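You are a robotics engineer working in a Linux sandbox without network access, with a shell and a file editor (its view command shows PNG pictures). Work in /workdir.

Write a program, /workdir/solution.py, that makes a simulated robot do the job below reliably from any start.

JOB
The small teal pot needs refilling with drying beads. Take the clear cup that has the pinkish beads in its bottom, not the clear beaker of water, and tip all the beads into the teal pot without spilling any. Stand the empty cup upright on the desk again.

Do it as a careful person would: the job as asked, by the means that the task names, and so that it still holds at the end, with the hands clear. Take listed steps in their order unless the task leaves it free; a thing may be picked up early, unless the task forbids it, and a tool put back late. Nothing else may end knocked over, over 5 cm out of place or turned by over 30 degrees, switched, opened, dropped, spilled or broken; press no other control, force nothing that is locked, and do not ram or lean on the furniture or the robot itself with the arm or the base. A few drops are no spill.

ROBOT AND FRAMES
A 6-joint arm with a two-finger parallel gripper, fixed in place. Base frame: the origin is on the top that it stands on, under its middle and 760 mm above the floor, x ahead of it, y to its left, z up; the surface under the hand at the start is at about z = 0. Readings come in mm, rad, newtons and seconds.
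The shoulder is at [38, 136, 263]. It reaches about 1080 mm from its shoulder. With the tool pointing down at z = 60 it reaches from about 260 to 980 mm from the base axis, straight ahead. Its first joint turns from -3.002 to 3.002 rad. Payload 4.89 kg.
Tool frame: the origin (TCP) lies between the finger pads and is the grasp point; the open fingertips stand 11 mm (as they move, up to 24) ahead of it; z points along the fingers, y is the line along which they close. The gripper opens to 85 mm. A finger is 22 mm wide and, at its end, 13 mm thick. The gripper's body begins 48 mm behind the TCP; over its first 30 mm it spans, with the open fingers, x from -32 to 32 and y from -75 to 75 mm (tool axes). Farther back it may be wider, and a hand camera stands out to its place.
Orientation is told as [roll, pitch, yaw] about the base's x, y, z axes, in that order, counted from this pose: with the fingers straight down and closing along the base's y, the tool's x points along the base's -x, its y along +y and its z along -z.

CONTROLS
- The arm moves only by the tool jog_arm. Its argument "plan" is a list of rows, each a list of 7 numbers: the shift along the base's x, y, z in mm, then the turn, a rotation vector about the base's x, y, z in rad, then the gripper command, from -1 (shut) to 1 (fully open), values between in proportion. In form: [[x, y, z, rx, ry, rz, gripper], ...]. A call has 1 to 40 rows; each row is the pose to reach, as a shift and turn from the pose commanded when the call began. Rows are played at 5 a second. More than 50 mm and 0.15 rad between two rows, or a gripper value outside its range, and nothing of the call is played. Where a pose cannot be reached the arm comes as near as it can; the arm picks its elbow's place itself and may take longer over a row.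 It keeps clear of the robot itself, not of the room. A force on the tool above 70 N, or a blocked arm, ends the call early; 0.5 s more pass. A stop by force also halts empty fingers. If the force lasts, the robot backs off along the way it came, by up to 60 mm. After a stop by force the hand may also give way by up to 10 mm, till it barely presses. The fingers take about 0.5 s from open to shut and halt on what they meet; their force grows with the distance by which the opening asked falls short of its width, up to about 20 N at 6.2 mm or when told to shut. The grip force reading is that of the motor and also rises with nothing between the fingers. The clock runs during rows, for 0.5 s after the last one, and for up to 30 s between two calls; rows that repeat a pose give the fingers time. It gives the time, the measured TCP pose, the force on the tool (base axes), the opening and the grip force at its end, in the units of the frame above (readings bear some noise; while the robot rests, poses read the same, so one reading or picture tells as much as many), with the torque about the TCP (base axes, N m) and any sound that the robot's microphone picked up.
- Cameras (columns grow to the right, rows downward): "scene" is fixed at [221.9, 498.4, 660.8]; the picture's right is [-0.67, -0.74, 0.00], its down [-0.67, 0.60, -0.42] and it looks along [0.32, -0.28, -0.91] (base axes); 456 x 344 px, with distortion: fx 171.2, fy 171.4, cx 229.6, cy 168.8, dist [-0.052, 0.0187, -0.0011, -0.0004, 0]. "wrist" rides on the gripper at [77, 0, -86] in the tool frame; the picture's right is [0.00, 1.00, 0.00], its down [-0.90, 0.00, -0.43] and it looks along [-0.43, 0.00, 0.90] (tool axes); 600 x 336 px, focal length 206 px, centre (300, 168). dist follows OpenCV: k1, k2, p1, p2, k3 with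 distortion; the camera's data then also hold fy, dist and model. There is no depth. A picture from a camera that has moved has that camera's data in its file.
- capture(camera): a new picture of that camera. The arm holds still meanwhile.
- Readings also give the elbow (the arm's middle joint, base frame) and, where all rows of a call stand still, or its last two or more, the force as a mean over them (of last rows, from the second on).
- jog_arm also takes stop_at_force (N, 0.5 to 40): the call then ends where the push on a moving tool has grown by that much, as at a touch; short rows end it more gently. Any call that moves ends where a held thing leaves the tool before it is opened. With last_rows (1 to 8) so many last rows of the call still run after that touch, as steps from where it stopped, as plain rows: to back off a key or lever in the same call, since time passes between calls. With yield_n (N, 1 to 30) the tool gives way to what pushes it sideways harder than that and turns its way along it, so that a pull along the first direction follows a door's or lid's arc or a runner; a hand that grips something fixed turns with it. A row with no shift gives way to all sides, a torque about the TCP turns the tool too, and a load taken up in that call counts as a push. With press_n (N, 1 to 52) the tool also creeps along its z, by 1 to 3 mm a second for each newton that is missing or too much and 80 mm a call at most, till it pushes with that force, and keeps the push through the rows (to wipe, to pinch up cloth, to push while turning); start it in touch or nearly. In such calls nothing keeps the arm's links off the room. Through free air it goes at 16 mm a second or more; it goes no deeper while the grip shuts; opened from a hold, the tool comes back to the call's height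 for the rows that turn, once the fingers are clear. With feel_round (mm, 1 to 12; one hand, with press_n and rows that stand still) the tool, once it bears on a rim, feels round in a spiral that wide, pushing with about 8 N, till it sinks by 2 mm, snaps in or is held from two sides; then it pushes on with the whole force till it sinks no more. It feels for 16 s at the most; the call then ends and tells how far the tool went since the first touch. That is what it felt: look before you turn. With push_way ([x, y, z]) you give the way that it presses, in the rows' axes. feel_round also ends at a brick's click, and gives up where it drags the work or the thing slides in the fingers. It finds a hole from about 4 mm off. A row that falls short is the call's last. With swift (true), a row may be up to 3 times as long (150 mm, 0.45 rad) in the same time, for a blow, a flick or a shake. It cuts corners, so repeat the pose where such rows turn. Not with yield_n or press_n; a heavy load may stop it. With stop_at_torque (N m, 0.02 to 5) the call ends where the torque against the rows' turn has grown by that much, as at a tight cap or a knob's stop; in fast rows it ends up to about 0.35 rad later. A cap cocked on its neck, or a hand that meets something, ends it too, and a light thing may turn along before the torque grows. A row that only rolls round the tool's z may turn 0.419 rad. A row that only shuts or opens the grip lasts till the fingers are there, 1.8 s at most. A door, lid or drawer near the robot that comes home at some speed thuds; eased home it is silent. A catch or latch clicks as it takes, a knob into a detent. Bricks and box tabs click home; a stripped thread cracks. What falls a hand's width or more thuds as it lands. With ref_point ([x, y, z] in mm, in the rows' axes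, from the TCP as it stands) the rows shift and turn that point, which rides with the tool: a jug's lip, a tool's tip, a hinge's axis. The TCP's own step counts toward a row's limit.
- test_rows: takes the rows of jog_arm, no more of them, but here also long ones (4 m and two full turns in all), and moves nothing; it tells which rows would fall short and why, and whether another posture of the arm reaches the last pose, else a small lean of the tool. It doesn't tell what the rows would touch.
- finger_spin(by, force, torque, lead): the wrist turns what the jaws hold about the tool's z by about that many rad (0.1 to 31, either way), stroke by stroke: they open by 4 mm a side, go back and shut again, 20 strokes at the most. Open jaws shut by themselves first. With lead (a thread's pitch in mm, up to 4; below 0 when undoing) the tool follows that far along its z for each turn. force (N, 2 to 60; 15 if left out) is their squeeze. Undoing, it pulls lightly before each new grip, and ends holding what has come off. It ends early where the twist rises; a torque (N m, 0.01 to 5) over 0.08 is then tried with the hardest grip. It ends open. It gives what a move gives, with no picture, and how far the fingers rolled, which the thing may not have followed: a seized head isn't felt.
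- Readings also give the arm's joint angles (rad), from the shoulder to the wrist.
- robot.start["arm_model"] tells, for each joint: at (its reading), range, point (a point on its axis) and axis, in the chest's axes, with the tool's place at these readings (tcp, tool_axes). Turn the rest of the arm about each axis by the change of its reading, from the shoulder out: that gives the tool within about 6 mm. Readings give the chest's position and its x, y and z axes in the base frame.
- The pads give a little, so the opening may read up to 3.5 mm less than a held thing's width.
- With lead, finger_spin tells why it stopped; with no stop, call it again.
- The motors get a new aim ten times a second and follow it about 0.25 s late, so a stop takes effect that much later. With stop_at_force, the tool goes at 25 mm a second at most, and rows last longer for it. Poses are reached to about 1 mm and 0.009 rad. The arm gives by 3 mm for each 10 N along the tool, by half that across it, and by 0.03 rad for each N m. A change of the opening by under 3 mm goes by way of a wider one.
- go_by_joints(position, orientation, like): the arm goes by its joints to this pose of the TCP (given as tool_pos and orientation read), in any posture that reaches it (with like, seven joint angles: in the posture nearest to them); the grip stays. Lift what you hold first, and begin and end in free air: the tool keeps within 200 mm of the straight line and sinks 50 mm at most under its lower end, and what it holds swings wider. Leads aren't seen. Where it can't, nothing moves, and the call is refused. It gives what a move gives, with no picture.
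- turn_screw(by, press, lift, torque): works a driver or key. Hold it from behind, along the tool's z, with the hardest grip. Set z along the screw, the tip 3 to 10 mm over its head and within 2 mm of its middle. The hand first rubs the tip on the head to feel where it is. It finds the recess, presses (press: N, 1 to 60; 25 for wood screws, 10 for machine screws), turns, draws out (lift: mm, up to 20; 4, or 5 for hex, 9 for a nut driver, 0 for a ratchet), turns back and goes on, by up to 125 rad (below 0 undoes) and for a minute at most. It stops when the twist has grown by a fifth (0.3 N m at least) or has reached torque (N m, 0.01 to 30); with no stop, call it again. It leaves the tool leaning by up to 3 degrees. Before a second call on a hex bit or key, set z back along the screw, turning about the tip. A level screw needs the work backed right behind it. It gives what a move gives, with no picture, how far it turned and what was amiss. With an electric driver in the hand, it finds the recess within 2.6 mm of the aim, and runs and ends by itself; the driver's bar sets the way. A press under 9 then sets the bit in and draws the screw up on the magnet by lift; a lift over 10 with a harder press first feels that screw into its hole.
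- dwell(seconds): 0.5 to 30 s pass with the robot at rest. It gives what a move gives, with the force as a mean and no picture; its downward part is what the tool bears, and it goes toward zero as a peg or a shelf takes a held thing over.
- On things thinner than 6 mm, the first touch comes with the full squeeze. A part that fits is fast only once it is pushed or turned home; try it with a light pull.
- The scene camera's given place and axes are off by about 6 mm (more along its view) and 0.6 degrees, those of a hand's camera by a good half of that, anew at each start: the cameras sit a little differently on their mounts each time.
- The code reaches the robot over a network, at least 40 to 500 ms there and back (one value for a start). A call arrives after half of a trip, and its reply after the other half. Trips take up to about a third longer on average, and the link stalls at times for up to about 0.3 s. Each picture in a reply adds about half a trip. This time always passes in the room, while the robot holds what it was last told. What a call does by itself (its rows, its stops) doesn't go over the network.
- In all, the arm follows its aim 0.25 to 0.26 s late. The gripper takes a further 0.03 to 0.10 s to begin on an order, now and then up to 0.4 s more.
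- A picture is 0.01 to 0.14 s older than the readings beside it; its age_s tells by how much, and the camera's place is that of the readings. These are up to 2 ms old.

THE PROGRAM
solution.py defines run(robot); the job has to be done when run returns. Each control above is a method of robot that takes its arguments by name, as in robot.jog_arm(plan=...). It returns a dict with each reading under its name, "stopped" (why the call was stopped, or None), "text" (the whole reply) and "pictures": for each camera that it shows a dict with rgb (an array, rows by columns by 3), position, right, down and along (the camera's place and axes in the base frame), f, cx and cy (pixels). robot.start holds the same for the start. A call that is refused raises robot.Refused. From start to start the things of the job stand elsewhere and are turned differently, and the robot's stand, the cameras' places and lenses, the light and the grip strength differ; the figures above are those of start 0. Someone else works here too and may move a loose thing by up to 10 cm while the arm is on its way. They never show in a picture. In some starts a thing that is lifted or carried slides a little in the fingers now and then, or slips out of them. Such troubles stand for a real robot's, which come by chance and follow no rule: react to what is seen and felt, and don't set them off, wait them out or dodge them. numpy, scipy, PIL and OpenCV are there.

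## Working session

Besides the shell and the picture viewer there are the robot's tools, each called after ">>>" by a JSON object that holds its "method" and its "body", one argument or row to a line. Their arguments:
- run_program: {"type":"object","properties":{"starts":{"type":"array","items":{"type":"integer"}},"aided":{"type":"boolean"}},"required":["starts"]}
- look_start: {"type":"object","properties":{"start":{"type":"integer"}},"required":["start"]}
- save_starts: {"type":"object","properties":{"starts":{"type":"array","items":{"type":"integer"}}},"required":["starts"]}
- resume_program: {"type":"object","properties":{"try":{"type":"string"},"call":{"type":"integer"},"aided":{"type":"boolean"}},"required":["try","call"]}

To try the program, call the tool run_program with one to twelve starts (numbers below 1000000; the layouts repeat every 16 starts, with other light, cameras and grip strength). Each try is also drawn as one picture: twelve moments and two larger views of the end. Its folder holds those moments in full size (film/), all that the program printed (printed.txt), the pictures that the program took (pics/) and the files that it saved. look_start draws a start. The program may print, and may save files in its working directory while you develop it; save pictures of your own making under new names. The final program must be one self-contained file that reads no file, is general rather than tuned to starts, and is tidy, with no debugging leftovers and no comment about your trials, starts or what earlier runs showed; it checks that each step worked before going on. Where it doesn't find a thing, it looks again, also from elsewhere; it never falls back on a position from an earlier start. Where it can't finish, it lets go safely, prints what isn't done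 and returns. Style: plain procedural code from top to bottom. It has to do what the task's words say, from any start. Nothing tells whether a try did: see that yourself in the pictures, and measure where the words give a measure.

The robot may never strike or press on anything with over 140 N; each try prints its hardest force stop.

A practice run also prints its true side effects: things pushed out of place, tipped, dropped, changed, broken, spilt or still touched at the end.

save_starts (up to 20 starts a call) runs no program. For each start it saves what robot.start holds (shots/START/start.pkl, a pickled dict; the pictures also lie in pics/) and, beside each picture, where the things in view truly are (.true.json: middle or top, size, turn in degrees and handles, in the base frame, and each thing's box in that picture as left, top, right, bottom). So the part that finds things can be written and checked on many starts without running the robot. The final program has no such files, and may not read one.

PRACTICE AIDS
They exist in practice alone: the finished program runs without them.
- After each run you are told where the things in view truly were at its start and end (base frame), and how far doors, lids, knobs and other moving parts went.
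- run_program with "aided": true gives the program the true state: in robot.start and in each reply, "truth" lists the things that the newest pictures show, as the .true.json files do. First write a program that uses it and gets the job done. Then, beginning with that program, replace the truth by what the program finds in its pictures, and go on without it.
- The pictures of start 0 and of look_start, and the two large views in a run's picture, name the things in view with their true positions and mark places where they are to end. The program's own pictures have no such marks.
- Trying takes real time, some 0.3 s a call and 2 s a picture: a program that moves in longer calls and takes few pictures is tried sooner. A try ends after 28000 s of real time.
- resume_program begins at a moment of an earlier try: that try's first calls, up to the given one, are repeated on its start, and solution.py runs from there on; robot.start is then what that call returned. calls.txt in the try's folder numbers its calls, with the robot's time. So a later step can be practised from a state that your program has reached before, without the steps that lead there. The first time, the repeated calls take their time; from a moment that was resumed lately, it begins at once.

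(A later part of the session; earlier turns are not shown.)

View /workdir/dev/a.png

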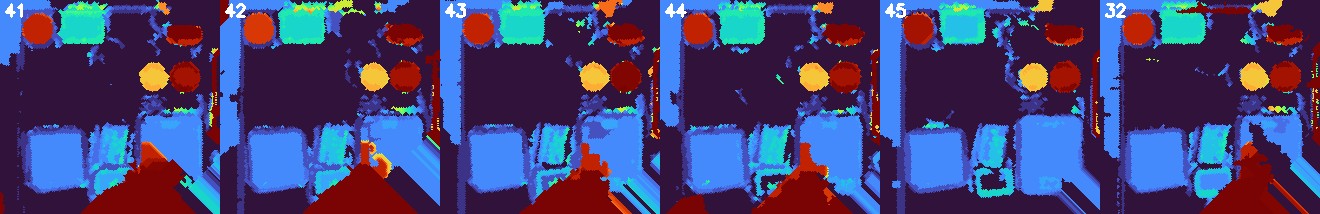

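>>> {"method": "run_program", "body": {
  "starts": [60,49,52,55,50],
  "aided": true
}}

```text
start 60: the program ran to its end; ended at 147 s after 63 calls; force stops 0; side effects: none; picture: runs/020_start60/film.png
truly, at the start (base frame, mm): desiccant cup middle [205.0, 470.0, 43.0], turned 136.0 degrees; desiccant pot middle [239.0, 363.0, 30.0], turned 119.0 degrees; masking tape middle [424.0, 470.0, 515.0], turned 124.0 degrees; spray bottle trigger middle [501.0, 355.0, 225.0], turned to -0.0 degrees (shut 0.0, open 20.0); safety goggles middle [416.0, 465.0, 679.0], turned 135.0 degrees; water beaker middle [435.0, 230.0, 55.0], turned -45.0 degrees; brush cup middle [368.0, 297.0, 38.0], turned -45.0 degrees; spray bottle middle [527.0, 329.0, 135.0], turned -45.0 degrees; dryer lid middle [549.0, 40.0, 124.0], turned to -0.0 degrees (shut 0.0, open 95.0); bench scale middle [237.0, 95.0, 9.0], turned -45.0 degrees; sanding block middle [138.0, 237.0, 15.0], turned 35.0 degrees
truly, at the end (base frame, mm): desiccant cup middle [148.0, 468.0, 43.0], turned 136.0 degrees; desiccant pot middle [239.0, 364.0, 30.0], turned 119.0 degrees; sanding block middle [138.0, 237.0, 15.0], turned 35.0 degrees; brush cup middle [368.0, 297.0, 38.0], turned -45.0 degrees; folded cleaning cloth middle [-14.0, 325.0, 10.0], turned -41.0 degrees; failed print middle [345.0, 529.0, 11.0], turned -27.0 degrees; failed print middle [320.0, 554.0, 10.0], turned -36.0 degrees; scrap tray middle [322.0, 555.0, 18.0], turned -45.0 degrees; failed print middle [296.0, 578.0, 8.0], turned -45.0 degrees; pen pot middle [223.0, 640.0, 49.0], turned -45.0 degrees; sponge middle [60.0, 159.0, 16.0]; spray bottle trigger middle [501.0, 355.0, 225.0], turned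 to -0.0 degrees (shut 0.0, open 20.0); water beaker middle [435.0, 230.0, 55.0], turned -45.0 degrees; bench scale middle [237.0, 95.0, 9.0], turned -45.0 degrees; spray bottle middle [527.0, 329.0, 135.0], turned -45.0 degrees; masking tape middle [424.0, 470.0, 515.0], turned 124.0 degrees
truly, parts that move: spray bottle trigger turns from 0 (shut) to 20 (open) degrees: -0 at the start, -0 to -0 on the way, -0 at the end; dryer lid turns from 0 (shut) to 95 (open) degrees: -0 at the start, -0 to -0 on the way, -0 at the end; bench scale tare button slides from 0 (shut) to 2 (open) mm: -0 at the start, -0 to -0 on the way, -0 at the end
The beads are in the pot and the empty cup stands upright.

start 49: the program ran to its end; ended at 270 s after 96 calls; force stops 0; side effects: bead cup tipped; picture: runs/020_start49/film.png
truly, at the start (base frame, mm): desiccant cup middle [149.0, 434.0, 43.0], turned 125.0 degrees; desiccant pot middle [288.0, 357.0, 30.0], turned 102.0 degrees; masking tape middle [423.0, 470.0, 515.0], turned 124.0 degrees; spray bottle trigger middle [501.0, 355.0, 225.0], turned to -0.0 degrees (shut 0.0, open 20.0); pen pot middle [222.0, 640.0, 49.0], turned -45.0 degrees; scrap tray middle [322.0, 555.0, 18.0], turned -45.0 degrees; failed print middle [345.0, 529.0, 11.0], turned -27.0 degrees; failed print middle [320.0, 554.0, 10.0], turned -36.0 degrees; failed print middle [295.0, 579.0, 8.0], turned -45.0 degrees; spray bottle middle [527.0, 329.0, 135.0], turned -45.0 degrees; brush cup middle [368.0, 297.0, 38.0], turned -45.0 degrees
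truly, at the end (base frame, mm): desiccant cup middle [154.0, 338.0, 31.0], turned 92.0 degrees; desiccant pot middle [288.0, 357.0, 30.0], turned 102.0 degrees; masking tape middle [423.0, 470.0, 515.0], turned 124.0 degrees; spray bottle trigger middle [501.0, 355.0, 225.0], turned to -0.0 degrees (shut 0.0, open 20.0); safety goggles middle [416.0, 465.0, 679.0], turned 135.0 degrees; spray bottle middle [527.0, 329.0, 135.0], turned -45.0 degrees; brush cup middle [368.0, 297.0, 38.0], turned -45.0 degrees; water beaker middle [435.0, 230.0, 55.0], turned -45.0 degrees; failed print middle [345.0, 529.0, 11.0], turned -27.0 degrees; scrap tray middle [322.0, 555.0, 18.0], turned -45.0 degrees; failed print middle [320.0, 554.0, 10.0], turned -36.0 degrees; sanding block middle [138.0, 236.0, 15.0], turned 34.0 degrees; failed print middle [295.0, 579.0, 8.0], turned -45.0 degrees; bench scale middle [237.0, 96.0, 9.0], turned -45.0 degrees; dryer lid middle [549.0, 40.0, 124.0], turned to -0.0 degrees (shut 0.0, open 95.0)
truly, parts that move: spray bottle trigger turns from 0 (shut) to 20 (open) degrees: -0 at the start, -0 to -0 on the way, -0 at the end; dryer lid turns from 0 (shut) to 95 (open) degrees: -0 at the start, -0 to -0 on the way, -0 at the end; bench scale tare button slides from 0 (shut) to 2 (open) mm: -0 at the start, -0 to -0 on the way, -0 at the end
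Not done: the cup does not stand upright and I cannot take it up.

start 52: the program ran to its end; ended at 162 s after 60 calls; force stops 0; side effects: none; picture: runs/020_start52/film.png
truly, at the start (base frame, mm): desiccant cup middle [238.0, 473.0, 43.0], turned -50.0 degrees; desiccant pot middle [221.0, 332.0, 30.0], turned -27.0 degrees; spray bottle trigger middle [501.0, 355.0, 225.0], turned to -0.0 degrees (shut 0.0, open 20.0); masking tape middle [424.0, 470.0, 515.0], turned 124.0 degrees; dryer lid middle [549.0, 40.0, 124.0], turned to -0.0 degrees (shut 0.0, open 95.0); spray bottle middle [527.0, 329.0, 135.0], turned -45.0 degrees; water beaker middle [435.0, 230.0, 55.0], turned -45.0 degrees; safety goggles middle [416.0, 465.0, 679.0], turned 135.0 degrees; brush cup middle [368.0, 297.0, 38.0], turned -45.0 degrees; filament dryer middle [555.0, 46.0, 36.0], turned -45.0 degrees; dryer plug middle [855.0, 49.0, 221.0], turned -45.0 degrees
truly, at the end (base frame, mm): desiccant cup middle [199.0, 415.0, 43.0], turned -61.0 degrees; desiccant pot middle [221.0, 332.0, 30.0], turned -27.0 degrees; sanding block middle [138.0, 237.0, 15.0], turned 35.0 degrees; folded cleaning cloth middle [-14.0, 325.0, 10.0], turned -41.0 degrees; sponge middle [60.0, 159.0, 16.0]; brush cup middle [368.0, 297.0, 38.0], turned -45.0 degrees; bench scale middle [237.0, 95.0, 9.0], turned -45.0 degrees; failed print middle [345.0, 529.0, 11.0], turned -27.0 degrees; water beaker middle [435.0, 230.0, 55.0], turned -45.0 degrees; failed print middle [320.0, 554.0, 10.0], turned -36.0 degrees; scrap tray middle [322.0, 555.0, 18.0], turned -45.0 degrees; failed print middle [296.0, 578.0, 8.0], turned -45.0 degrees; pen pot middle [223.0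, 640.0, 49.0], turned -45.0 degrees; bench scale tare button middle [215.0, -4.0, 19.0], slid to -0.0 (shut 0.0, open 2.0); spray bottle middle [527.0, 329.0, 135.0], turned -45.0 degrees; filler tin middle [339.0, -35.0, 11.0], turned -45.0 degrees
truly, parts that move: spray bottle trigger turns from 0 (shut) to 20 (open) degrees: -0 at the start, -0 to -0 on the way, -0 at the end; dryer lid turns from 0 (shut) to 95 (open) degrees: -0 at the start, -0 to -0 on the way, -0 at the end; bench scale tare button slides from 0 (shut) to 2 (open) mm: -0 at the start, -0 to -0 on the way, -0 at the end
The beads are in the pot and the empty cup stands upright.

start 55: the program ran to its end; ended at 243 s after 98 calls; force stops 0; side effects: bead cup tipped; picture: runs/020_start55/film.png
truly, at the start (base frame, mm): desiccant cup middle [136.0, 550.0, 43.0], turned 147.0 degrees; desiccant pot middle [252.0, 352.0, 30.0], turned -12.0 degrees; folded cleaning cloth middle [-14.0, 325.0, 10.0], turned -41.0 degrees
truly, at the end (base frame, mm): desiccant cup middle [165.0, 537.0, 31.0], turned -157.0 degrees; desiccant pot middle [252.0, 352.0, 30.0], turned -12.0 degrees; masking tape middle [424.0, 470.0, 515.0], turned 124.0 degrees; spray bottle trigger middle [501.0, 355.0, 225.0], turned to -0.0 degrees (shut 0.0, open 20.0); safety goggles middle [416.0, 465.0, 679.0], turned 135.0 degrees; brush cup middle [368.0, 297.0, 38.0], turned -45.0 degrees; spray bottle middle [527.0, 329.0, 135.0], turned -45.0 degrees; water beaker middle [435.0, 230.0, 55.0], turned -45.0 degrees; failed print middle [345.0, 529.0, 11.0], turned -27.0 degrees; sanding block middle [138.0, 237.0, 15.0], turned 35.0 degrees; failed print middle [320.0,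 554.0, 10.0], turned -36.0 degrees; scrap tray middle [322.0, 555.0, 18.0], turned -45.0 degrees; failed print middle [296.0, 578.0, 8.0], turned -45.0 degrees; pen pot middle [223.0, 640.0, 49.0], turned -45.0 degrees
truly, parts that move: spray bottle trigger turns from 0 (shut) to 20 (open) degrees: -0 at the start, -0 to -0 on the way, -0 at the end; dryer lid turns from 0 (shut) to 95 (open) degrees: -0 at the start, -0 to -0 on the way, -0 at the end; bench scale tare button slides from 0 (shut) to 2 (open) mm: -0 at the start, -0 to -0 on the way, -0 at the end; dryer dial turns from 0 (shut) to 120 (open) degrees: 0 at the start, 0 to 0 on the way, 0 at the end
Not done: the cup does not stand upright and I cannot take it up.

start 50: the program ran to its end; ended at 160 s after 61 calls; force stops 0; side effects: none; picture: runs/020_start50/film.png
truly, at the start (base frame, mm): desiccant cup middle [101.0, 499.0, 43.0], turned -3.0 degrees; desiccant pot middle [226.0, 392.0, 30.0], turned 56.0 degrees; masking tape middle [424.0, 470.0, 515.0], turned 124.0 degrees; spray bottle trigger middle [501.0, 355.0, 225.0], turned to -0.0 degrees (shut 0.0, open 20.0); safety goggles middle [416.0, 465.0, 679.0], turned 135.0 degrees; spray bottle middle [527.0, 329.0, 135.0], turned -45.0 degrees; brush cup middle [368.0, 297.0, 38.0], turned -45.0 degrees; water beaker middle [435.0, 230.0, 55.0], turned -45.0 degrees; failed print middle [345.0, 529.0, 11.0], turned -27.0 degrees; scrap tray middle [322.0, 555.0, 18.0], turned -45.0 degrees; failed print middle [320.0, 554.0, 10.0], turned -36.0 degrees
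truly, at the end (base frame, mm): desiccant cup middle [116.0, 472.0, 43.0], turned -21.0 degrees; desiccant pot middle [226.0, 392.0, 30.0], turned 56.0 degrees; sanding block middle [138.0, 237.0, 15.0], turned 35.0 degrees; folded cleaning cloth middle [-14.0, 325.0, 10.0], turned -41.0 degrees; brush cup middle [368.0, 297.0, 38.0], turned -45.0 degrees; pen pot middle [223.0, 640.0, 49.0], turned -45.0 degrees; failed print middle [320.0, 554.0, 10.0], turned -36.0 degrees; scrap tray middle [322.0, 555.0, 18.0], turned -45.0 degrees; failed print middle [296.0, 578.0, 8.0], turned -45.0 degrees; failed print middle [345.0, 529.0, 11.0], turned -27.0 degrees; sponge middle [60.0, 159.0, 16.0]; spray bottle trigger middle [501.0, 355.0, 225.0], turned to -0.0 degrees (shut 0.0, open 20.0); bench scale middle [237.0, 95.0, 9.0], turned -45.0 degrees; water beaker middle [435.0, 230.0, 55.0], turned -45.0 degrees; spray bottle middle [527.0, 329.0, 135.0], turned -45.0 degrees; masking tape middle [424.0, 470.0, 515.0], turned 124.0 degrees
truly, parts that move: spray bottle trigger turns from 0 (shut) to 20 (open) degrees: -0 at the start, -0 to -0 on the way, -0 at the end; dryer lid turns from 0 (shut) to 95 (open) degrees: -0 at the start, -0 to -0 on the way, -0 at the end; bench scale tare button slides from 0 (shut) to 2 (open) mm: -0 at the start, -0 to -0 on the way, -0 at the end
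The beads are in the pot and the empty cup stands upright.
```

```bash
cd /workdir && ls && wc -l src/* && cat src/00_head* src/10_arm* src/20_room*
```

```text
dev
pics
runs
shots
solution.py
src
start0
   35 src/00_head.py
  112 src/10_arm.py
  159 src/20_room.py
  181 src/30_plan.py
   96 src/40_view.py
  239 src/45_find.py
   78 src/50_map.py
   92 src/60_move.py
  145 src/70_look.py
  212 src/80_job.py
 1349 total
"""Tip the drying beads from the clear cup into the teal pot and stand the cup on the desk again.

Lengths are in mm and angles in rad, in the base frame unless said otherwise. A pose is a pair (place, axes),
the axes being the columns of a rotation matrix.
"""
from types import SimpleNamespace

import cv2
import numpy as np
from scipy import ndimage, optimize
from scipy.spatial.transform import Rotation

# The vessels.
CUP_HEIGHT, CUP_RIM, CUP_FOOT = 85.0, 34.0, 26.0
POT_HEIGHT, POT_RIM, POT_FOOT = 60.0, 35.5, 28.0
LYING_HEIGHT, LYING_RISE = 31.0, 0.06       # of the cup on its side: its middle's height and its axis's slope

# The arm: its first axis at shoulder height, its links, and the ranges of its six joints.
SHOULDER = np.array([60.0, 0.0, 263.0])
UPPER_ARM, FOREARM, SIDE_STEP, WRIST_STEP, HAND = 425.0, 392.0, 134.0, 100.0, 242.0
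JOINT_LOW = np.array([-2.967, -1.658, 0.035, -1.152, 0.0, -3.054])
JOINT_HIGH = np.array([2.967, 1.955, 2.862, 4.765, np.pi, 3.054])
JOINT_RESERVE = np.array([0.1, 0.1, 0.08, 0.1, 0.25, 0.06])
MAST, MAST_REACH = np.array([-72.0, -168.0]), 112.0      # the elbow and forearm stay this far from the robot's mast
FINGERS_DOWN = np.diag([-1.0, 1.0, -1.0])
OPEN, SHUT = 1.0, -1.0
UP = np.array([0.0, 0.0, 1.0])


class GiveUp(Exception):
    """The job cannot be finished."""


class Slipped(Exception):
    """The cup has left the fingers."""

# ---------------------------------------------------------------- the arm's geometry

def level(azimuth):
    """Level unit vectors at the given azimuths."""
    azimuth = np.asarray(azimuth, float)
    return np.stack([np.cos(azimuth), np.sin(azimuth), np.zeros_like(azimuth)], -1)


def turn(axis, angle):
    """Rotation matrices about unit axes; the arguments broadcast."""
    vector = np.asarray(axis, float) * np.asarray(angle, float)[..., None]
    return Rotation.from_rotvec(vector.reshape(-1, 3)).as_matrix().reshape(vector.shape + (3,))


def unit(vector):
    return vector / np.linalg.norm(vector, axis=-1, keepdims=True)


def grid(*ranges):
    """All combinations of the ranges' values, as rows."""
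    return np.stack(np.meshgrid(*ranges, indexing="ij"), -1).reshape(-1, len(ranges))


def azimuth_of(point):
    """The direction in which a point lies from the arm's first axis."""
    return np.arctan2(point[1] - SHOULDER[1], point[0] - SHOULDER[0])


def joints_for(place, axes):
    """Joint angles for tool poses, with the elbow up; NaN where a pose is out of reach or near a joint's end."""
    wrist = place - HAND * axes[..., 2] - SHOULDER
    distance = np.hypot(wrist[..., 0], wrist[..., 1])
    with np.errstate(invalid="ignore", divide="ignore"):
        q1 = np.arctan2(wrist[..., 1], wrist[..., 0]) - np.arcsin(SIDE_STEP / distance)
        q1 = (q1 + np.pi) % (2 * np.pi) - np.pi
        outward = np.einsum("...i,...ij->...j", level(q1), axes)
        sideways = np.einsum("...i,...ij->...j", level(q1 + np.pi / 2), axes)
        q5 = np.arccos(np.clip(sideways[..., 2], -1, 1))
        q6 = np.arctan2(sideways[..., 0], sideways[..., 1])
        pitch = np.arctan2(-outward[..., 2], -axes[..., 2, 2])
        reach = np.sqrt(distance ** 2 - SIDE_STEP ** 2) - WRIST_STEP * np.cos(pitch)
        rise = wrist[..., 2] + WRIST_STEP * np.sin(pitch)
        q3 = np.arccos((reach ** 2 + rise ** 2 - UPPER_ARM ** 2 - FOREARM ** 2) / (2 * UPPER_ARM * FOREARM))
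        q2 = np.arctan2(reach, rise) - np.arctan2(FOREARM * np.sin(q3), UPPER_ARM + FOREARM * np.cos(q3))
        q4 = (q2 + q3 - pitch + 1.34) % (2 * np.pi) - 1.34
    joints = np.stack([q1, q2, q3, q4, q5, q6], -1)
    usable = ((joints > JOINT_LOW + JOINT_RESERVE) & (joints < JOINT_HIGH - JOINT_RESERVE)).all(-1)
    return np.where(usable[..., None], joints, np.nan)


def chain(joints):
    """The tool's poses for rows of joint angles, and the arm's links as (start, end, radius)."""
    q1, q2, q3, q4, q5, q6 = (joints[..., i, None] for i in range(6))
    outward, sideways = level(q1[..., 0]), level(q1[..., 0] + np.pi / 2)
    pitch = q2 + q3 - q4
    elbow = SHOULDER + UPPER_ARM * (np.sin(q2) * outward + np.cos(q2) * UP)
    forearm_end = elbow + FOREARM * (np.sin(q2 + q3) * outward + np.cos(q2 + q3) * UP)
    step = np.cos(pitch) * outward - np.sin(pitch) * UP
    bend = forearm_end + SIDE_STEP * sideways
    wrist = bend + WRIST_STEP * step
    z = np.cos(q5) * sideways - np.sin(q5) * (np.sin(pitch) * outward + np.cos(pitch) * UP)
    x = -np.cos(q6) * step + np.sin(q6) * np.cross(step, z)
    links = [(SHOULDER + 138 * sideways, elbow + 138 * sideways, 55.0),
             (elbow + 10 * sideways, elbow + 147 * sideways, 58.0),
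             (elbow + 7 * sideways, forearm_end + 7 * sideways, 44.0),
             (forearm_end - 15 * sideways, forearm_end + 25 * sideways, 64.0),
             (bend - 55 * sideways, bend - 25 * step, 52.0),
             (bend + 25 * step, wrist - 25 * z, 52.0),
             (wrist + 25 * z, wrist + 100 * z, 44.0)]
    return wrist + HAND * z, np.stack([x, np.cross(z, x), z], -1), links


def hand_balls(opening):
    """Balls (x, y, z, radius) in the tool frame that cover the gripper and its camera."""
    ahead = min(13.0, 0.33 * (85.0 - opening))
    half = opening / 2
    balls = [(82, 0, -96, 23), (62, 0, -106, 13), (45, 0, -116, 13), (0, 0, -120, 42)]
    for side in (-1, 1):
        balls += [(x, side * (half + 6.5), z + ahead, 7.5) for x in (-5, 5) for z in (5, -5, -15, -24)]
        balls += [(x, side * y, z, r) for x in (-6, 6) for y, z, r in
                  ((half + 13, ahead - 35, 11), (half + 19, ahead - 50, 13), (half / 2 + 38, -66, 15), (52, -86, 16))]
        balls += [(x, side * 19, -70, 22) for x in (-11, 11)] + [(0, side * 14, -90, 37)]
        balls += [(-46, side * 9, z, 16) for z in (-93, -113)]
    return np.array(balls, float)


def cup_balls(hold):
    """Balls in the tool frame that cover the cup, whose foot's pose in that frame is hold."""
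    around = level(np.arange(16) * np.pi / 8)
    rings = [(CUP_FOOT + (CUP_RIM - CUP_FOOT) * z / CUP_HEIGHT - 3.0) * around + z * UP for z in (3, 29, 56, 82)]
    centres = hold[0] + np.concatenate(rings) @ hold[1].T
    return np.column_stack([centres, np.full(len(centres), 3.5)])


def rim_of(hold):
    """The middle of the held cup's rim in the tool frame."""
    return hold[0] + CUP_HEIGHT * hold[1][:, 2]


def placed(balls, place, axes):
    """The centres of balls that ride with the tool, for rows of tool poses."""
    return place[..., None, :] + balls[:, :3] @ np.swapaxes(axes, -1, -2)


def link_balls(links):
    """Centres and radii of balls strung along the links."""
    counts = (7, 3, 9, 2, 2, 3, 3)[:len(links)]
    centres = [a[..., None, :] + np.linspace(0, 1, n)[:, None] * (b - a)[..., None, :]
               for (a, b, _), n in zip(links, counts)]
    return np.concatenate(centres, -2), np.repeat([link[2] for link in links], counts)


# ---------------------------------------------------------------- room to move

CELL = 5.0
FIELD_HEIGHT = 360.0
TALLEST_THING = 285.0
AMPLE = 35.0            # more clearance than this is of no further use
LEAST = 5.0             # no move is made with less
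BLOCKED = 1e5
# Boards, hooks and shelves on the wall are kept clear of unseen: (how far they stand out, above which height).
WALL_THINGS = ((45.0, 290.0), (110.0, 435.0), (420.0, 700.0))
BRACKET_FOOT, BRACKET_RISE = 510.0, 0.7


def corner_gap(a, b):
    """The distance from the region in which both a and b are negative."""
    return np.hypot(np.maximum(a, 0), np.maximum(b, 0)) + np.minimum(np.maximum(a, b), 0)


def vessel_gap(points, centre, foot, rim, height):
    radius = foot + (rim - foot) * np.clip(points[..., 2] / height, 0, 1)
    return corner_gap(np.hypot(points[..., 0] - centre[0], points[..., 1] - centre[1]) - radius,
                      points[..., 2] - height)


def distance_field(heights):
    """The distance of each cell of space from the things of a height map."""
    z = np.arange(0, FIELD_HEIGHT, CELL)
    return ndimage.distance_transform_edt(z > heights[..., None], sampling=CELL).astype(np.float32)


def room_gap(room, points):
    """The distance of points from the desk, what stands on it, and the wall. Unmapped places count as full."""
    z = points[..., 2]
    gap = z - TALLEST_THING
    if room.field is not None:
        cell = np.rint((points - room.corner) / CELL).astype(int)
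        inside = np.clip(cell, 0, np.array(room.field.shape) - 1)
        mapped = (cell == inside)[..., :2].all(-1)
        seen = room.field[inside[..., 0], inside[..., 1], inside[..., 2]] + np.maximum(z - FIELD_HEIGHT, 0)
        gap = np.where(mapped, np.maximum(seen, gap), gap)
    if room.wall is not None:
        depth = room.wall[1] - points @ room.wall[0]
        under_bracket = (BRACKET_FOOT + BRACKET_RISE * depth - z) / np.hypot(1, BRACKET_RISE)
        gap = np.minimum(gap, np.minimum(depth, under_bracket))
        for stand_out, above in WALL_THINGS:
            gap = np.minimum(gap, corner_gap(depth - stand_out, above - z))
    return gap


def note_vessel(room, name, place):
    """Note where the cup or the pot stands, and take it out of the map, which holds the other things."""
    setattr(room, name, place)
    cells = room.corner[:2] + CELL * np.moveaxis(np.indices(room.heights.shape), 0, -1)
    heights = room.heights * (np.linalg.norm(cells - place, axis=-1) > POT_RIM + 11)
    if room.field is None or (heights != room.heights).any():
        room.heights, room.field = heights, distance_field(heights)


def is_bare(room, place):
    """Whether the map shows room for the cup to stand at this place."""
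    cells = np.rint((place + 40 * AROUND[:, :2] * np.c_[[0.3, 0.7, 1.0]][..., None] - room.corner[:2]) / CELL).astype(int)
    return room.heights[cells[..., 0], cells[..., 1]].max() < 10


def stand_gap(points):
    """The distance from the robot's own plate and first joint."""
    x, y, z = points[..., 0], points[..., 1], points[..., 2]
    plate = corner_gap(corner_gap(x - 170, np.abs(y + 55) - 170), z - 105)
    return np.minimum(plate, corner_gap(np.hypot(x - SHOULDER[0], y) - 85, z - 335))


def clearance(room, joints, balls, near_pot=0.0, near_cup=0.0):
    """The least clearance of the arm and the balls on its tool, for rows of joint angles; -inf if out of reach.

    The pot and the cup, whose places are known closely, count as near_pot and near_cup farther off.
    """
    result = np.full(joints.shape[:-1], -np.inf)
    reached = ~np.isnan(joints[..., 0])
    values = [np.zeros(0)]
    for part in np.array_split(joints[reached], 1 + reached.sum() // 4000):
        place, axes, links = chain(part)
        arm, arm_radii = link_balls(links)
        hand = placed(balls, place, axes)
        points, radii = np.concatenate([arm[:, 10:], hand], 1), np.r_[arm_radii[10:], balls[:, 3]]
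        gap = np.minimum(room_gap(room, points), stand_gap(points))
        if room.pot is not None:
            foot, rim = POT_FOOT + room.pot_doubt, POT_RIM + room.pot_doubt
            gap = np.minimum(gap, vessel_gap(points, room.pot, foot, rim, POT_HEIGHT) + near_pot)
        if room.cup is not None:
            gap = np.minimum(gap, vessel_gap(points, room.cup, CUP_FOOT, CUP_RIM, CUP_HEIGHT) + near_cup)
        upper = room_gap(room, arm[:, 4:10]) - arm_radii[4:10] + 15
        ends = np.concatenate([hand[:, :1], place[:, None], arm[:, -2:]], 1)
        own = np.linalg.norm(ends[:, :, None] - arm[:, None, :19], axis=-1) - arm_radii[:19]
        own = own.min(-1) - np.array([25, 75, 40, 40]) + 15
        mast = np.linalg.norm(arm[:, 4:19, :2] - MAST, axis=-1) - MAST_REACH + 20
        values.append(np.minimum.reduce([part.min(-1) for part in (gap - radii, upper, own, mast)]))
    result[reached] = np.concatenate(values)
    return result


def strain(joints):
    """A cost for joints near their ends and a wrist near its straight pose."""
    spare = np.minimum(joints - JOINT_LOW, JOINT_HIGH - joints) - JOINT_RESERVE
    return np.nan_to_num(np.maximum(0, 1 - spare / 0.2).sum(-1), nan=9.0)


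def joint_path(vias):
    """Closely spaced joint angles along straight lines through the vias."""
    pieces = [vias[0][None]]
    for a, b in zip(vias, vias[1:]):
        count = int(np.max(np.abs(b - a) * [750, 750, 600, 350, 320, 100]) / 12) + 1
        pieces.append(np.linspace(a, b, count + 1)[1:])
    return np.concatenate(pieces)


def find_route(room, start, goal, balls, hold=None):
    """A clear joint path from start to goal, or None. A held cup leans little more than it does at the ends."""
    ends = np.array([start, goal])
    place, axes, _ = chain(ends)
    at_ends = clearance(room, ends, balls)

    def lean(tool_axes):
        return np.zeros(1) if hold is None else np.arccos(np.clip((tool_axes @ hold[1])[:, 2, 2], -1, 1))

    def cost(vias):
        """Above BLOCKED where the path is not clear."""
        if np.isnan(vias).any():
            return np.inf
        path = joint_path([start, *vias, goal])
        gaps, leans = clearance(room, path, balls), lean(chain(path)[1])
        easing = 0.4 * np.arange(len(path)) - 3
        least = np.minimum(LEAST + 5, np.minimum(at_ends[0] + easing, at_ends[1] + easing[::-1]))
        fault = np.maximum(0, least - gaps).sum() + 50 * np.maximum(0, leans - max(0.7, lean(axes).max() + 0.1)).sum()
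        effort = len(path) + (np.maximum(0, AMPLE + 10 - gaps) ** 2).sum() / 40 + leans.sum()
        return effort + (BLOCKED + 20 * fault if fault > 0 else 0)

    inward = -level([azimuth_of(point) for point in place])
    options = [np.zeros((0, 6))]
    for height in (0, 170, 230, 290, 350):
        for pull in (0, 80, 180):
            vias = joints_for(place + pull * inward + np.maximum(height - place[:, 2:], 30) * UP, axes)
            options += [vias, vias[:1], vias[1:]]
    costs = [cost(vias) for vias in options]
    best, lowest = options[int(np.argmin(costs))], min(costs)
    if lowest > BLOCKED:
        path = joint_path([start, *best, goal])
        best = path[(np.array([0.15, 0.5, 0.85]) * len(path)).astype(int)]
        lowest, chance = cost(best), np.random.default_rng(0)
        for attempt in range(500):
            change = chance.normal(0, chance.choice([0.05, 0.12, 0.3]), 6) * (chance.random(6) < 0.6)
            vias = np.clip(best + change * (chance.random((3, 1)) < 0.6), JOINT_LOW + JOINT_RESERVE,
                           JOINT_HIGH - JOINT_RESERVE)
            value = cost(vias)
            if value < lowest:
                best, lowest = vias, value
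            if lowest < BLOCKED and attempt > 150:
                break
    return joint_path([start, *best, goal]) if lowest < BLOCKED else None
```

```bash
cd /workdir && cat src/30_plan* src/40_view*
```

```text
# ---------------------------------------------------------------- planning the grasp and the pour

GRIP_WIDTH = 64.5
GRASPS = ((6, 66), (12, 62), (18, 59), (24, 57), (30, 57), (37, 57), (44, 57))      # the fingers' slope and height
LIFT = 80.0
TILT_HOVER, TILT_READY, TILT_LAST_LOOK, TILT_FLOW, TILT_FULL = np.radians([25, 60, 76, 90, 124])
TILTS = np.radians([60, 72, 84, 95, 105, 115, 124])
LIP_SHORT = 9.0         # the lip stays this far short of the pot's middle
LIP_GAP = 10.0          # and at least this far above its rim
NEAR_POT, NEAR_CUP = 25.0, 35.0


def facing(heading, slope):
    """Tool axes with the fingers pointing along heading, slope below the level, and the camera on top."""
    slope = np.asarray(slope, float)[..., None]
    z = np.cos(slope) * level(heading) - np.sin(slope) * UP
    x = np.sin(slope) * level(heading) + np.cos(slope) * UP
    return np.stack([x, np.cross(z, x), z], -1)


def hold_for(degrees, height):
    """The pose of the cup's foot in the tool frame after a grasp; the cup's x points away from the hand."""
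    axes = facing(0.0, np.radians(degrees)).T
    return -height * axes[:, 2], axes


def tool_balls(hold):
    return hand_balls(85.0) if hold is None else np.vstack([hand_balls(GRIP_WIDTH), cup_balls(hold)])


def approach(cup, hold, heading):
    """The tool's places from above and behind a standing cup down to this hold on it, and the tool's axes."""
    back, rise = np.array([[45, 62], [33, 41], [20, 20], [10, 8], [0, 0]], float).T[..., None]
    axes = turn(UP, heading) @ hold[1].T
    at_cup = np.r_[cup[:2], 0] - axes @ hold[0]
    return at_cup[..., None, :] - back * level(heading)[..., None, :] + rise * UP, axes


def grasp_options(room, hold):
    """The sides from which the open hand can come to this hold on the cup, or leave it; the best first."""
    headings = np.radians(np.arange(0, 360, 7.5))
    places, axes = approach(room.cup, hold, headings)
    joints = joints_for(places, axes[:, None])
    lifted = joints_for(places[:, -1] + LIFT * UP, axes)
    gaps = np.minimum(clearance(room, joints, tool_balls(None), near_pot=5, near_cup=NEAR_CUP).min(-1),
                      clearance(changed(room, cup=None), lifted, tool_balls(hold)))
    gaps[~(np.ptp(joints, axis=1).max(-1) < 1.0)] = -np.inf
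    scores = np.minimum(gaps, 25) + 0.2 * np.minimum(gaps, AMPLE + 10) - 6 * strain(joints).max(-1)
    return [SimpleNamespace(score=scores[i], gap=gaps[i], hold=hold, heading=headings[i], above=joints[i, 0],
                            lifted=lifted[i]) for i in np.argsort(-scores) if gaps[i] > LEAST]


def changed(original, **changes):
    return SimpleNamespace(**{**vars(original), **changes})


def pour_pose(pot, hold, direction, side, extra, tilt):
    """The tool's pose with the cup tilted towards direction and its lip over the pot; the arguments broadcast.

    side says where on the rim the lip is, counted from the point opposite the hand; extra raises the lip.
    """
    direction, side, extra, tilt = np.broadcast_arrays(direction, side, extra, tilt)
    cup_axes = turn(level(direction + np.pi / 2), tilt) @ turn(UP, direction - side)
    lip_in_cup = CUP_RIM * level(side) + CUP_HEIGHT * UP
    foot_drop = np.maximum(0, CUP_HEIGHT * np.cos(tilt) + (CUP_FOOT - CUP_RIM) * np.sin(tilt))
    lip = np.r_[pot[:2], POT_HEIGHT + LIP_GAP] - LIP_SHORT * level(direction) + (foot_drop + extra)[..., None] * UP
    axes = cup_axes @ hold[1].T
    foot = lip - np.einsum("...ij,...j->...i", cup_axes, lip_in_cup)
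    return foot - axes @ hold[0], axes


def rate_pours(room, hold, ways):
    """For rows of (direction, side, extra): a score, the least clearance and the joint angles at the first tilt."""
    joints = joints_for(*pour_pose(room.pot, hold, *ways.T[..., None], TILTS))
    gaps = np.where(np.abs(np.diff(joints, axis=1)).max((1, 2)) < 0.8, np.inf, -np.inf)
    balls, room = tool_balls(hold), changed(room, cup=None)
    for step in reversed(range(len(TILTS))):
        alive = gaps > -10
        place, axes, _ = chain(joints[alive, step])
        over_pot = vessel_gap(placed(balls, place, axes), room.pot, POT_FOOT, POT_RIM, POT_HEIGHT) - balls[:, 3]
        gap = clearance(room, joints[alive, step], balls, near_pot=NEAR_POT)
        gaps[alive] = np.minimum(gaps[alive], np.where(over_pot.min(-1) > 6.0, gap, np.minimum(gap, 0.0)))
    scores = np.minimum(gaps, 22) + 0.15 * np.minimum(gaps, AMPLE) - 0.4 * ways[:, 2] - 3 * np.abs(ways[:, 1])
    return scores - 6 * strain(joints).max(-1), gaps, joints[:, 0]


def pour_options(room, hold):
    """Ways to pour from a cup held so, the best first. Where few are clear, the search is made finer."""
    step = np.array([np.radians(10), np.radians(15), 8.0])
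    ways = step * grid(np.arange(36), np.arange(-6, 7), np.arange(4))
    scores, gaps, ready = rate_pours(room, hold, ways)
    if (gaps > 18).sum() < 20:
        near = ways[np.argsort(-scores)[:25], None] + step / 3 * grid([-1, 0, 1], [-1, 0, 1], [-1, 0, 1])
        ways = np.clip(near.reshape(-1, 3), [-np.inf, -np.inf, 0.0], [np.inf, np.inf, 3 * step[2]])
        scores, gaps, ready = rate_pours(room, hold, ways)
    return [SimpleNamespace(score=scores[i], gap=gaps[i], hold=hold, way=ways[i], ready=ready[i])
            for i in np.argsort(-scores) if gaps[i] > LEAST]


def roomy_near(room, hold, place, axes, shifts, near):
    """Joint angles for the first of the shifted poses that has room and needs no great swing from near, or None."""
    joints = joints_for(place + shifts, axes)
    good = (clearance(room, joints, tool_balls(hold)) > 18) & (np.abs(joints - near).max(1) < 1.3)
    return joints[np.argmax(good)] if good.any() else None


def swing(a, b):
    """A cost for the joints' travel between two postures."""
    return np.abs(a - b) @ [1.0, 1.0, 1.0, 1.0, 1.0, 1.5]


def pair_score(option, other_gap, a, b):
    """How good an option is, given the travel that it needs; the tighter of two clearances counts extra."""
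    return option.score - 0.7 * max(0, 18 - min(option.gap, other_gap)) - 3.0 * swing(a, b)


def first_routed(room, choices):
    """Of (option, start, goal, hold), the first option whose route is clear, or None; near repeats are skipped."""
    tried = []
    for option, start, goal, hold in choices:
        if len(tried) < 6 and all(swing(start, a) + swing(goal, b) > 1.5 for a, b in tried):
            if find_route(changed(room, cup=None), start, goal, tool_balls(hold), hold) is not None:
                return option
            tried.append((start, goal))
    return None


def plan_grasp(room):
    """The best grasp from which the cup can be carried to a clear pour, or None."""
    pairs = []
    for degrees, height in GRASPS:
        hold = hold_for(degrees, height)
        grasps = grasp_options(room, hold)
        pours = pour_options(room, hold)[:150] if grasps else []
        pairs += [(grasp.score + pair_score(pour, grasp.gap, grasp.lifted, pour.ready) - 0.1 * abs(degrees - 26),
                   grasp, pour) for grasp in grasps for pour in pours]
    pairs.sort(key=lambda pair: -pair[0])
    return first_routed(room, ((grasp, grasp.lifted, pour.ready, grasp.hold) for _, grasp, pour in pairs[:3000]))


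def plan_pour(room, hold, joints):
    """The best pour that can be reached from these joint angles, or None."""
    pours = sorted(pour_options(room, hold), key=lambda pour: -pair_score(pour, AMPLE, joints, pour.ready))
    return first_routed(room, ((pour, joints, pour.ready, hold) for pour in pours))


def plan_release(room, hold, joints, stand):
    """The best way to stand the cup that can be reached from these joint angles, or None.

    It goes back to its stand, or to the bare desk between there and the pot if that is much easier. Where the hand
    needs the room, the cup touches down leaning a little and rights itself as it is let go.
    """
    ways = []
    for shift in np.arange(0.0, np.linalg.norm(room.pot - stand), 30.0):
        place = stand + shift * unit(room.pot - stand)
        if np.linalg.norm(place - room.pot) > 82 and (shift == 0 or is_bare(room, place)):
            for lean in (0, 5, -5, 10):
                leaning = hold[0], turn([0, 1, 0], np.radians(lean)) @ hold[1]
                ways += [changed(way, cup=place, score=way.score - 2.0 * abs(lean) - 0.08 * shift)
                         for way in grasp_options(changed(room, cup=place), leaning)]
    ways.sort(key=lambda way: -pair_score(way, AMPLE, joints, way.lifted))
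    return first_routed(room, ((way, joints, way.lifted, hold) for way in ways))


def plan_righting(room, fallen, joints):
    """The best way to come down on the cup where it lies on its side and take it, or None."""
    room, ways = changed(room, cup=None), []
    for degrees, height in GRASPS:
        for twist in (0.0, 0.15, -0.15):
            hold, cup_axes = hold_for(degrees, height), facing(fallen[2] + twist, -LYING_RISE) * [-1, -1, 1]
            axes = cup_axes @ hold[1].T
            foot = np.r_[fallen[:2], LYING_HEIGHT] - CUP_HEIGHT / 2 * cup_axes[:, 2]
            places = foot - axes @ hold[0] + np.c_[LIFT:-1:-20] * UP
            path = joints_for(places, axes)
            gap = clearance(room, path, tool_balls(None), near_pot=5).min()
            if gap > 2 and np.ptp(path, axis=0).max() < 1.0:
                score = min(gap, 12) - 0.2 * abs(degrees - 28) - 30 * abs(twist) - 3 * strain(path).max()
                ways.append(SimpleNamespace(score=score, hold=hold, places=places, axes=axes, above=path[0]))
    return first_routed(room, ((way, joints, way.above, None) for way in sorted(ways, key=lambda way: -way.score)))

# ---------------------------------------------------------------- pictures

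def balanced(rgb):
    """The picture with its greys made neutral and its light surfaces scaled to about 1."""
    rgb = rgb.astype(np.float32)
    pixels = rgb[::3, ::3].reshape(-1, 3)
    top, low = pixels.max(1), pixels.min(1)
    plain = (top - low < 0.22 * top) & (top > 30)
    white = np.percentile(top[plain], 85) if plain.any() else 200.0
    greys = pixels[plain & (top > 0.6 * white) & (top < 250)]
    cast = np.median(greys / greys.mean(1, keepdims=True), 0) if len(greys) > 50 else np.ones(3)
    return (rgb / (cast * white)).astype(np.float32)


def camera_pose(view, mount):
    """The camera's place and its axes as rows, corrected by the mount's shift and turn in the tool frame."""
    axes = view.tool[1]
    return view.given[0] + axes @ mount[:3], view.given[1] @ Rotation.from_rotvec(axes @ mount[3:]).as_matrix().T


def project(view, points):
    """The columns and rows at which points show; far outside the picture for points behind the camera."""
    local = (points - view.eye) @ view.frame.T
    pixels = view.centre + view.focal * local[..., :2] / np.maximum(local[..., 2:], 1.0)
    return np.where(local[..., 2:] > 10, pixels, -1e4)


def rays(view, pixels):
    return np.concatenate([(pixels - view.centre) / view.focal, np.ones_like(pixels[..., :1])], -1) @ view.frame


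def on_plane(view, pixels, height):
    """The points at that height which show at these pixels."""
    directions = rays(view, pixels)
    return view.eye + directions * (height - view.eye[2]) / np.minimum(directions[..., 2:], -1e-3)


def sample(image, pixels):
    """The image's values at pixels; 0 outside it."""
    flat = pixels.reshape(-1, 2).astype(np.float32)
    flat = np.pad(flat, ((0, -len(flat) % 512), (0, 0))).reshape(-1, 512, 2)
    values = cv2.remap(image, flat, None, cv2.INTER_LINEAR).reshape((-1,) + image.shape[2:])
    return values[:pixels.size // 2].reshape(pixels.shape[:-1] + image.shape[2:])


def from_above(view, image, corner, shape, step, height):
    """The image laid on a level plane, as an array by x and y."""
    plane = np.column_stack([[0, step, 0], [step, 0, 0], np.r_[corner[:2], height] - view.eye])
    lens = np.array([[view.focal, 0, view.centre[0]], [0, view.focal, view.centre[1]], [0, 0, 1]])
    warp = lens @ view.frame @ plane
    laid = cv2.warpPerspective(image, warp, shape[::-1], flags=cv2.INTER_LINEAR | cv2.WARP_INVERSE_MAP)
    laid[warp[2, 0] * np.arange(shape[1]) + warp[2, 1] * np.arange(shape[0])[:, None] + warp[2, 2] < 10] = 0
    return laid


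def unhidden(view, bodies):
    """1 where the picture is not covered by these convex bodies, each given by points on it, else 0."""
    free = np.zeros(view.rgb.shape[:2], np.uint8)
    free[2:-38, 2:-2] = 1           # the palm fills the lowest rows
    for pixels in project(view, bodies):
        if pixels.min() > -1e4:
            cv2.fillConvexPoly(free, cv2.convexHull(np.rint(pixels).astype(np.int32)), 0)
    return cv2.erode(free, np.ones((5, 5), np.uint8)).astype(np.float32)


def ball_skins(centres, radii):
    return centres[:, None] + 1.1 * radii[:, None, None] * unit(np.random.default_rng(0).normal(size=(120, 3)))


def make_view(picture, reading, mount, hold=None):
    """A wrist picture with its camera and the colour maps that the finders use."""
    rgb = balanced(picture["rgb"])
    view = SimpleNamespace(rgb=rgb, tool=tool_pose(reading), focal=float(picture["f"]),
                           centre=np.array([picture["cx"], picture["cy"]]) - 0.5,
                           given=(np.array(picture["position"], float),
                                  np.array([picture["right"], picture["down"], picture["along"]], float)))
    view.eye, view.frame = camera_pose(view, mount)
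    fingers = hand_balls(reading["grip_width"])[4:]
    view.past_fingers = view.past_hand = unhidden(view, ball_skins(placed(fingers, *view.tool), fingers[:, 3]))
    if hold is not None:
        cup = ball_skins(placed(cup_balls(hold), *view.tool), cup_balls(hold)[:, 3])
        view.past_hand = view.past_fingers * unhidden(view, cup.reshape(1, -1, 3))
    view.free = view.past_hand * unhidden(view, ball_skins(*link_balls(chain(joints_of(reading))[2][:3])))
    red, green, blue = cv2.split(cv2.GaussianBlur(rgb, (0, 0), 0.6))
    view.grey = (red + green + blue) / 3
    view.teal = np.clip((np.minimum(green, 1.15 * blue) - red) / (np.maximum(green, blue) + 0.06) / 0.5, 0, 1)
    view.teal *= np.clip((1.3 * green - blue) / (0.2 * green + 0.01), 0, 1)
    view.orange = np.clip(((red - green) / (red + 0.08) - 0.15) / 0.2, 0, 1)
    view.orange *= np.clip((green - blue) / (red + 0.08) / 0.1, 0, 1)
    view.bluish = np.log((blue + 0.03) / (red + 0.03))
    tint = cv2.GaussianBlur((green - red) / (view.grey + 0.02), (0, 0), 2.0)
    view.wall = ((tint > 0.025) & (tint < 0.25) & (view.grey < 0.7)).astype(np.float32)
    view.floor = ((tint < -0.08) & (blue > 0.6 * green) & (view.grey < 0.7)).astype(np.float32)
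    return view
```

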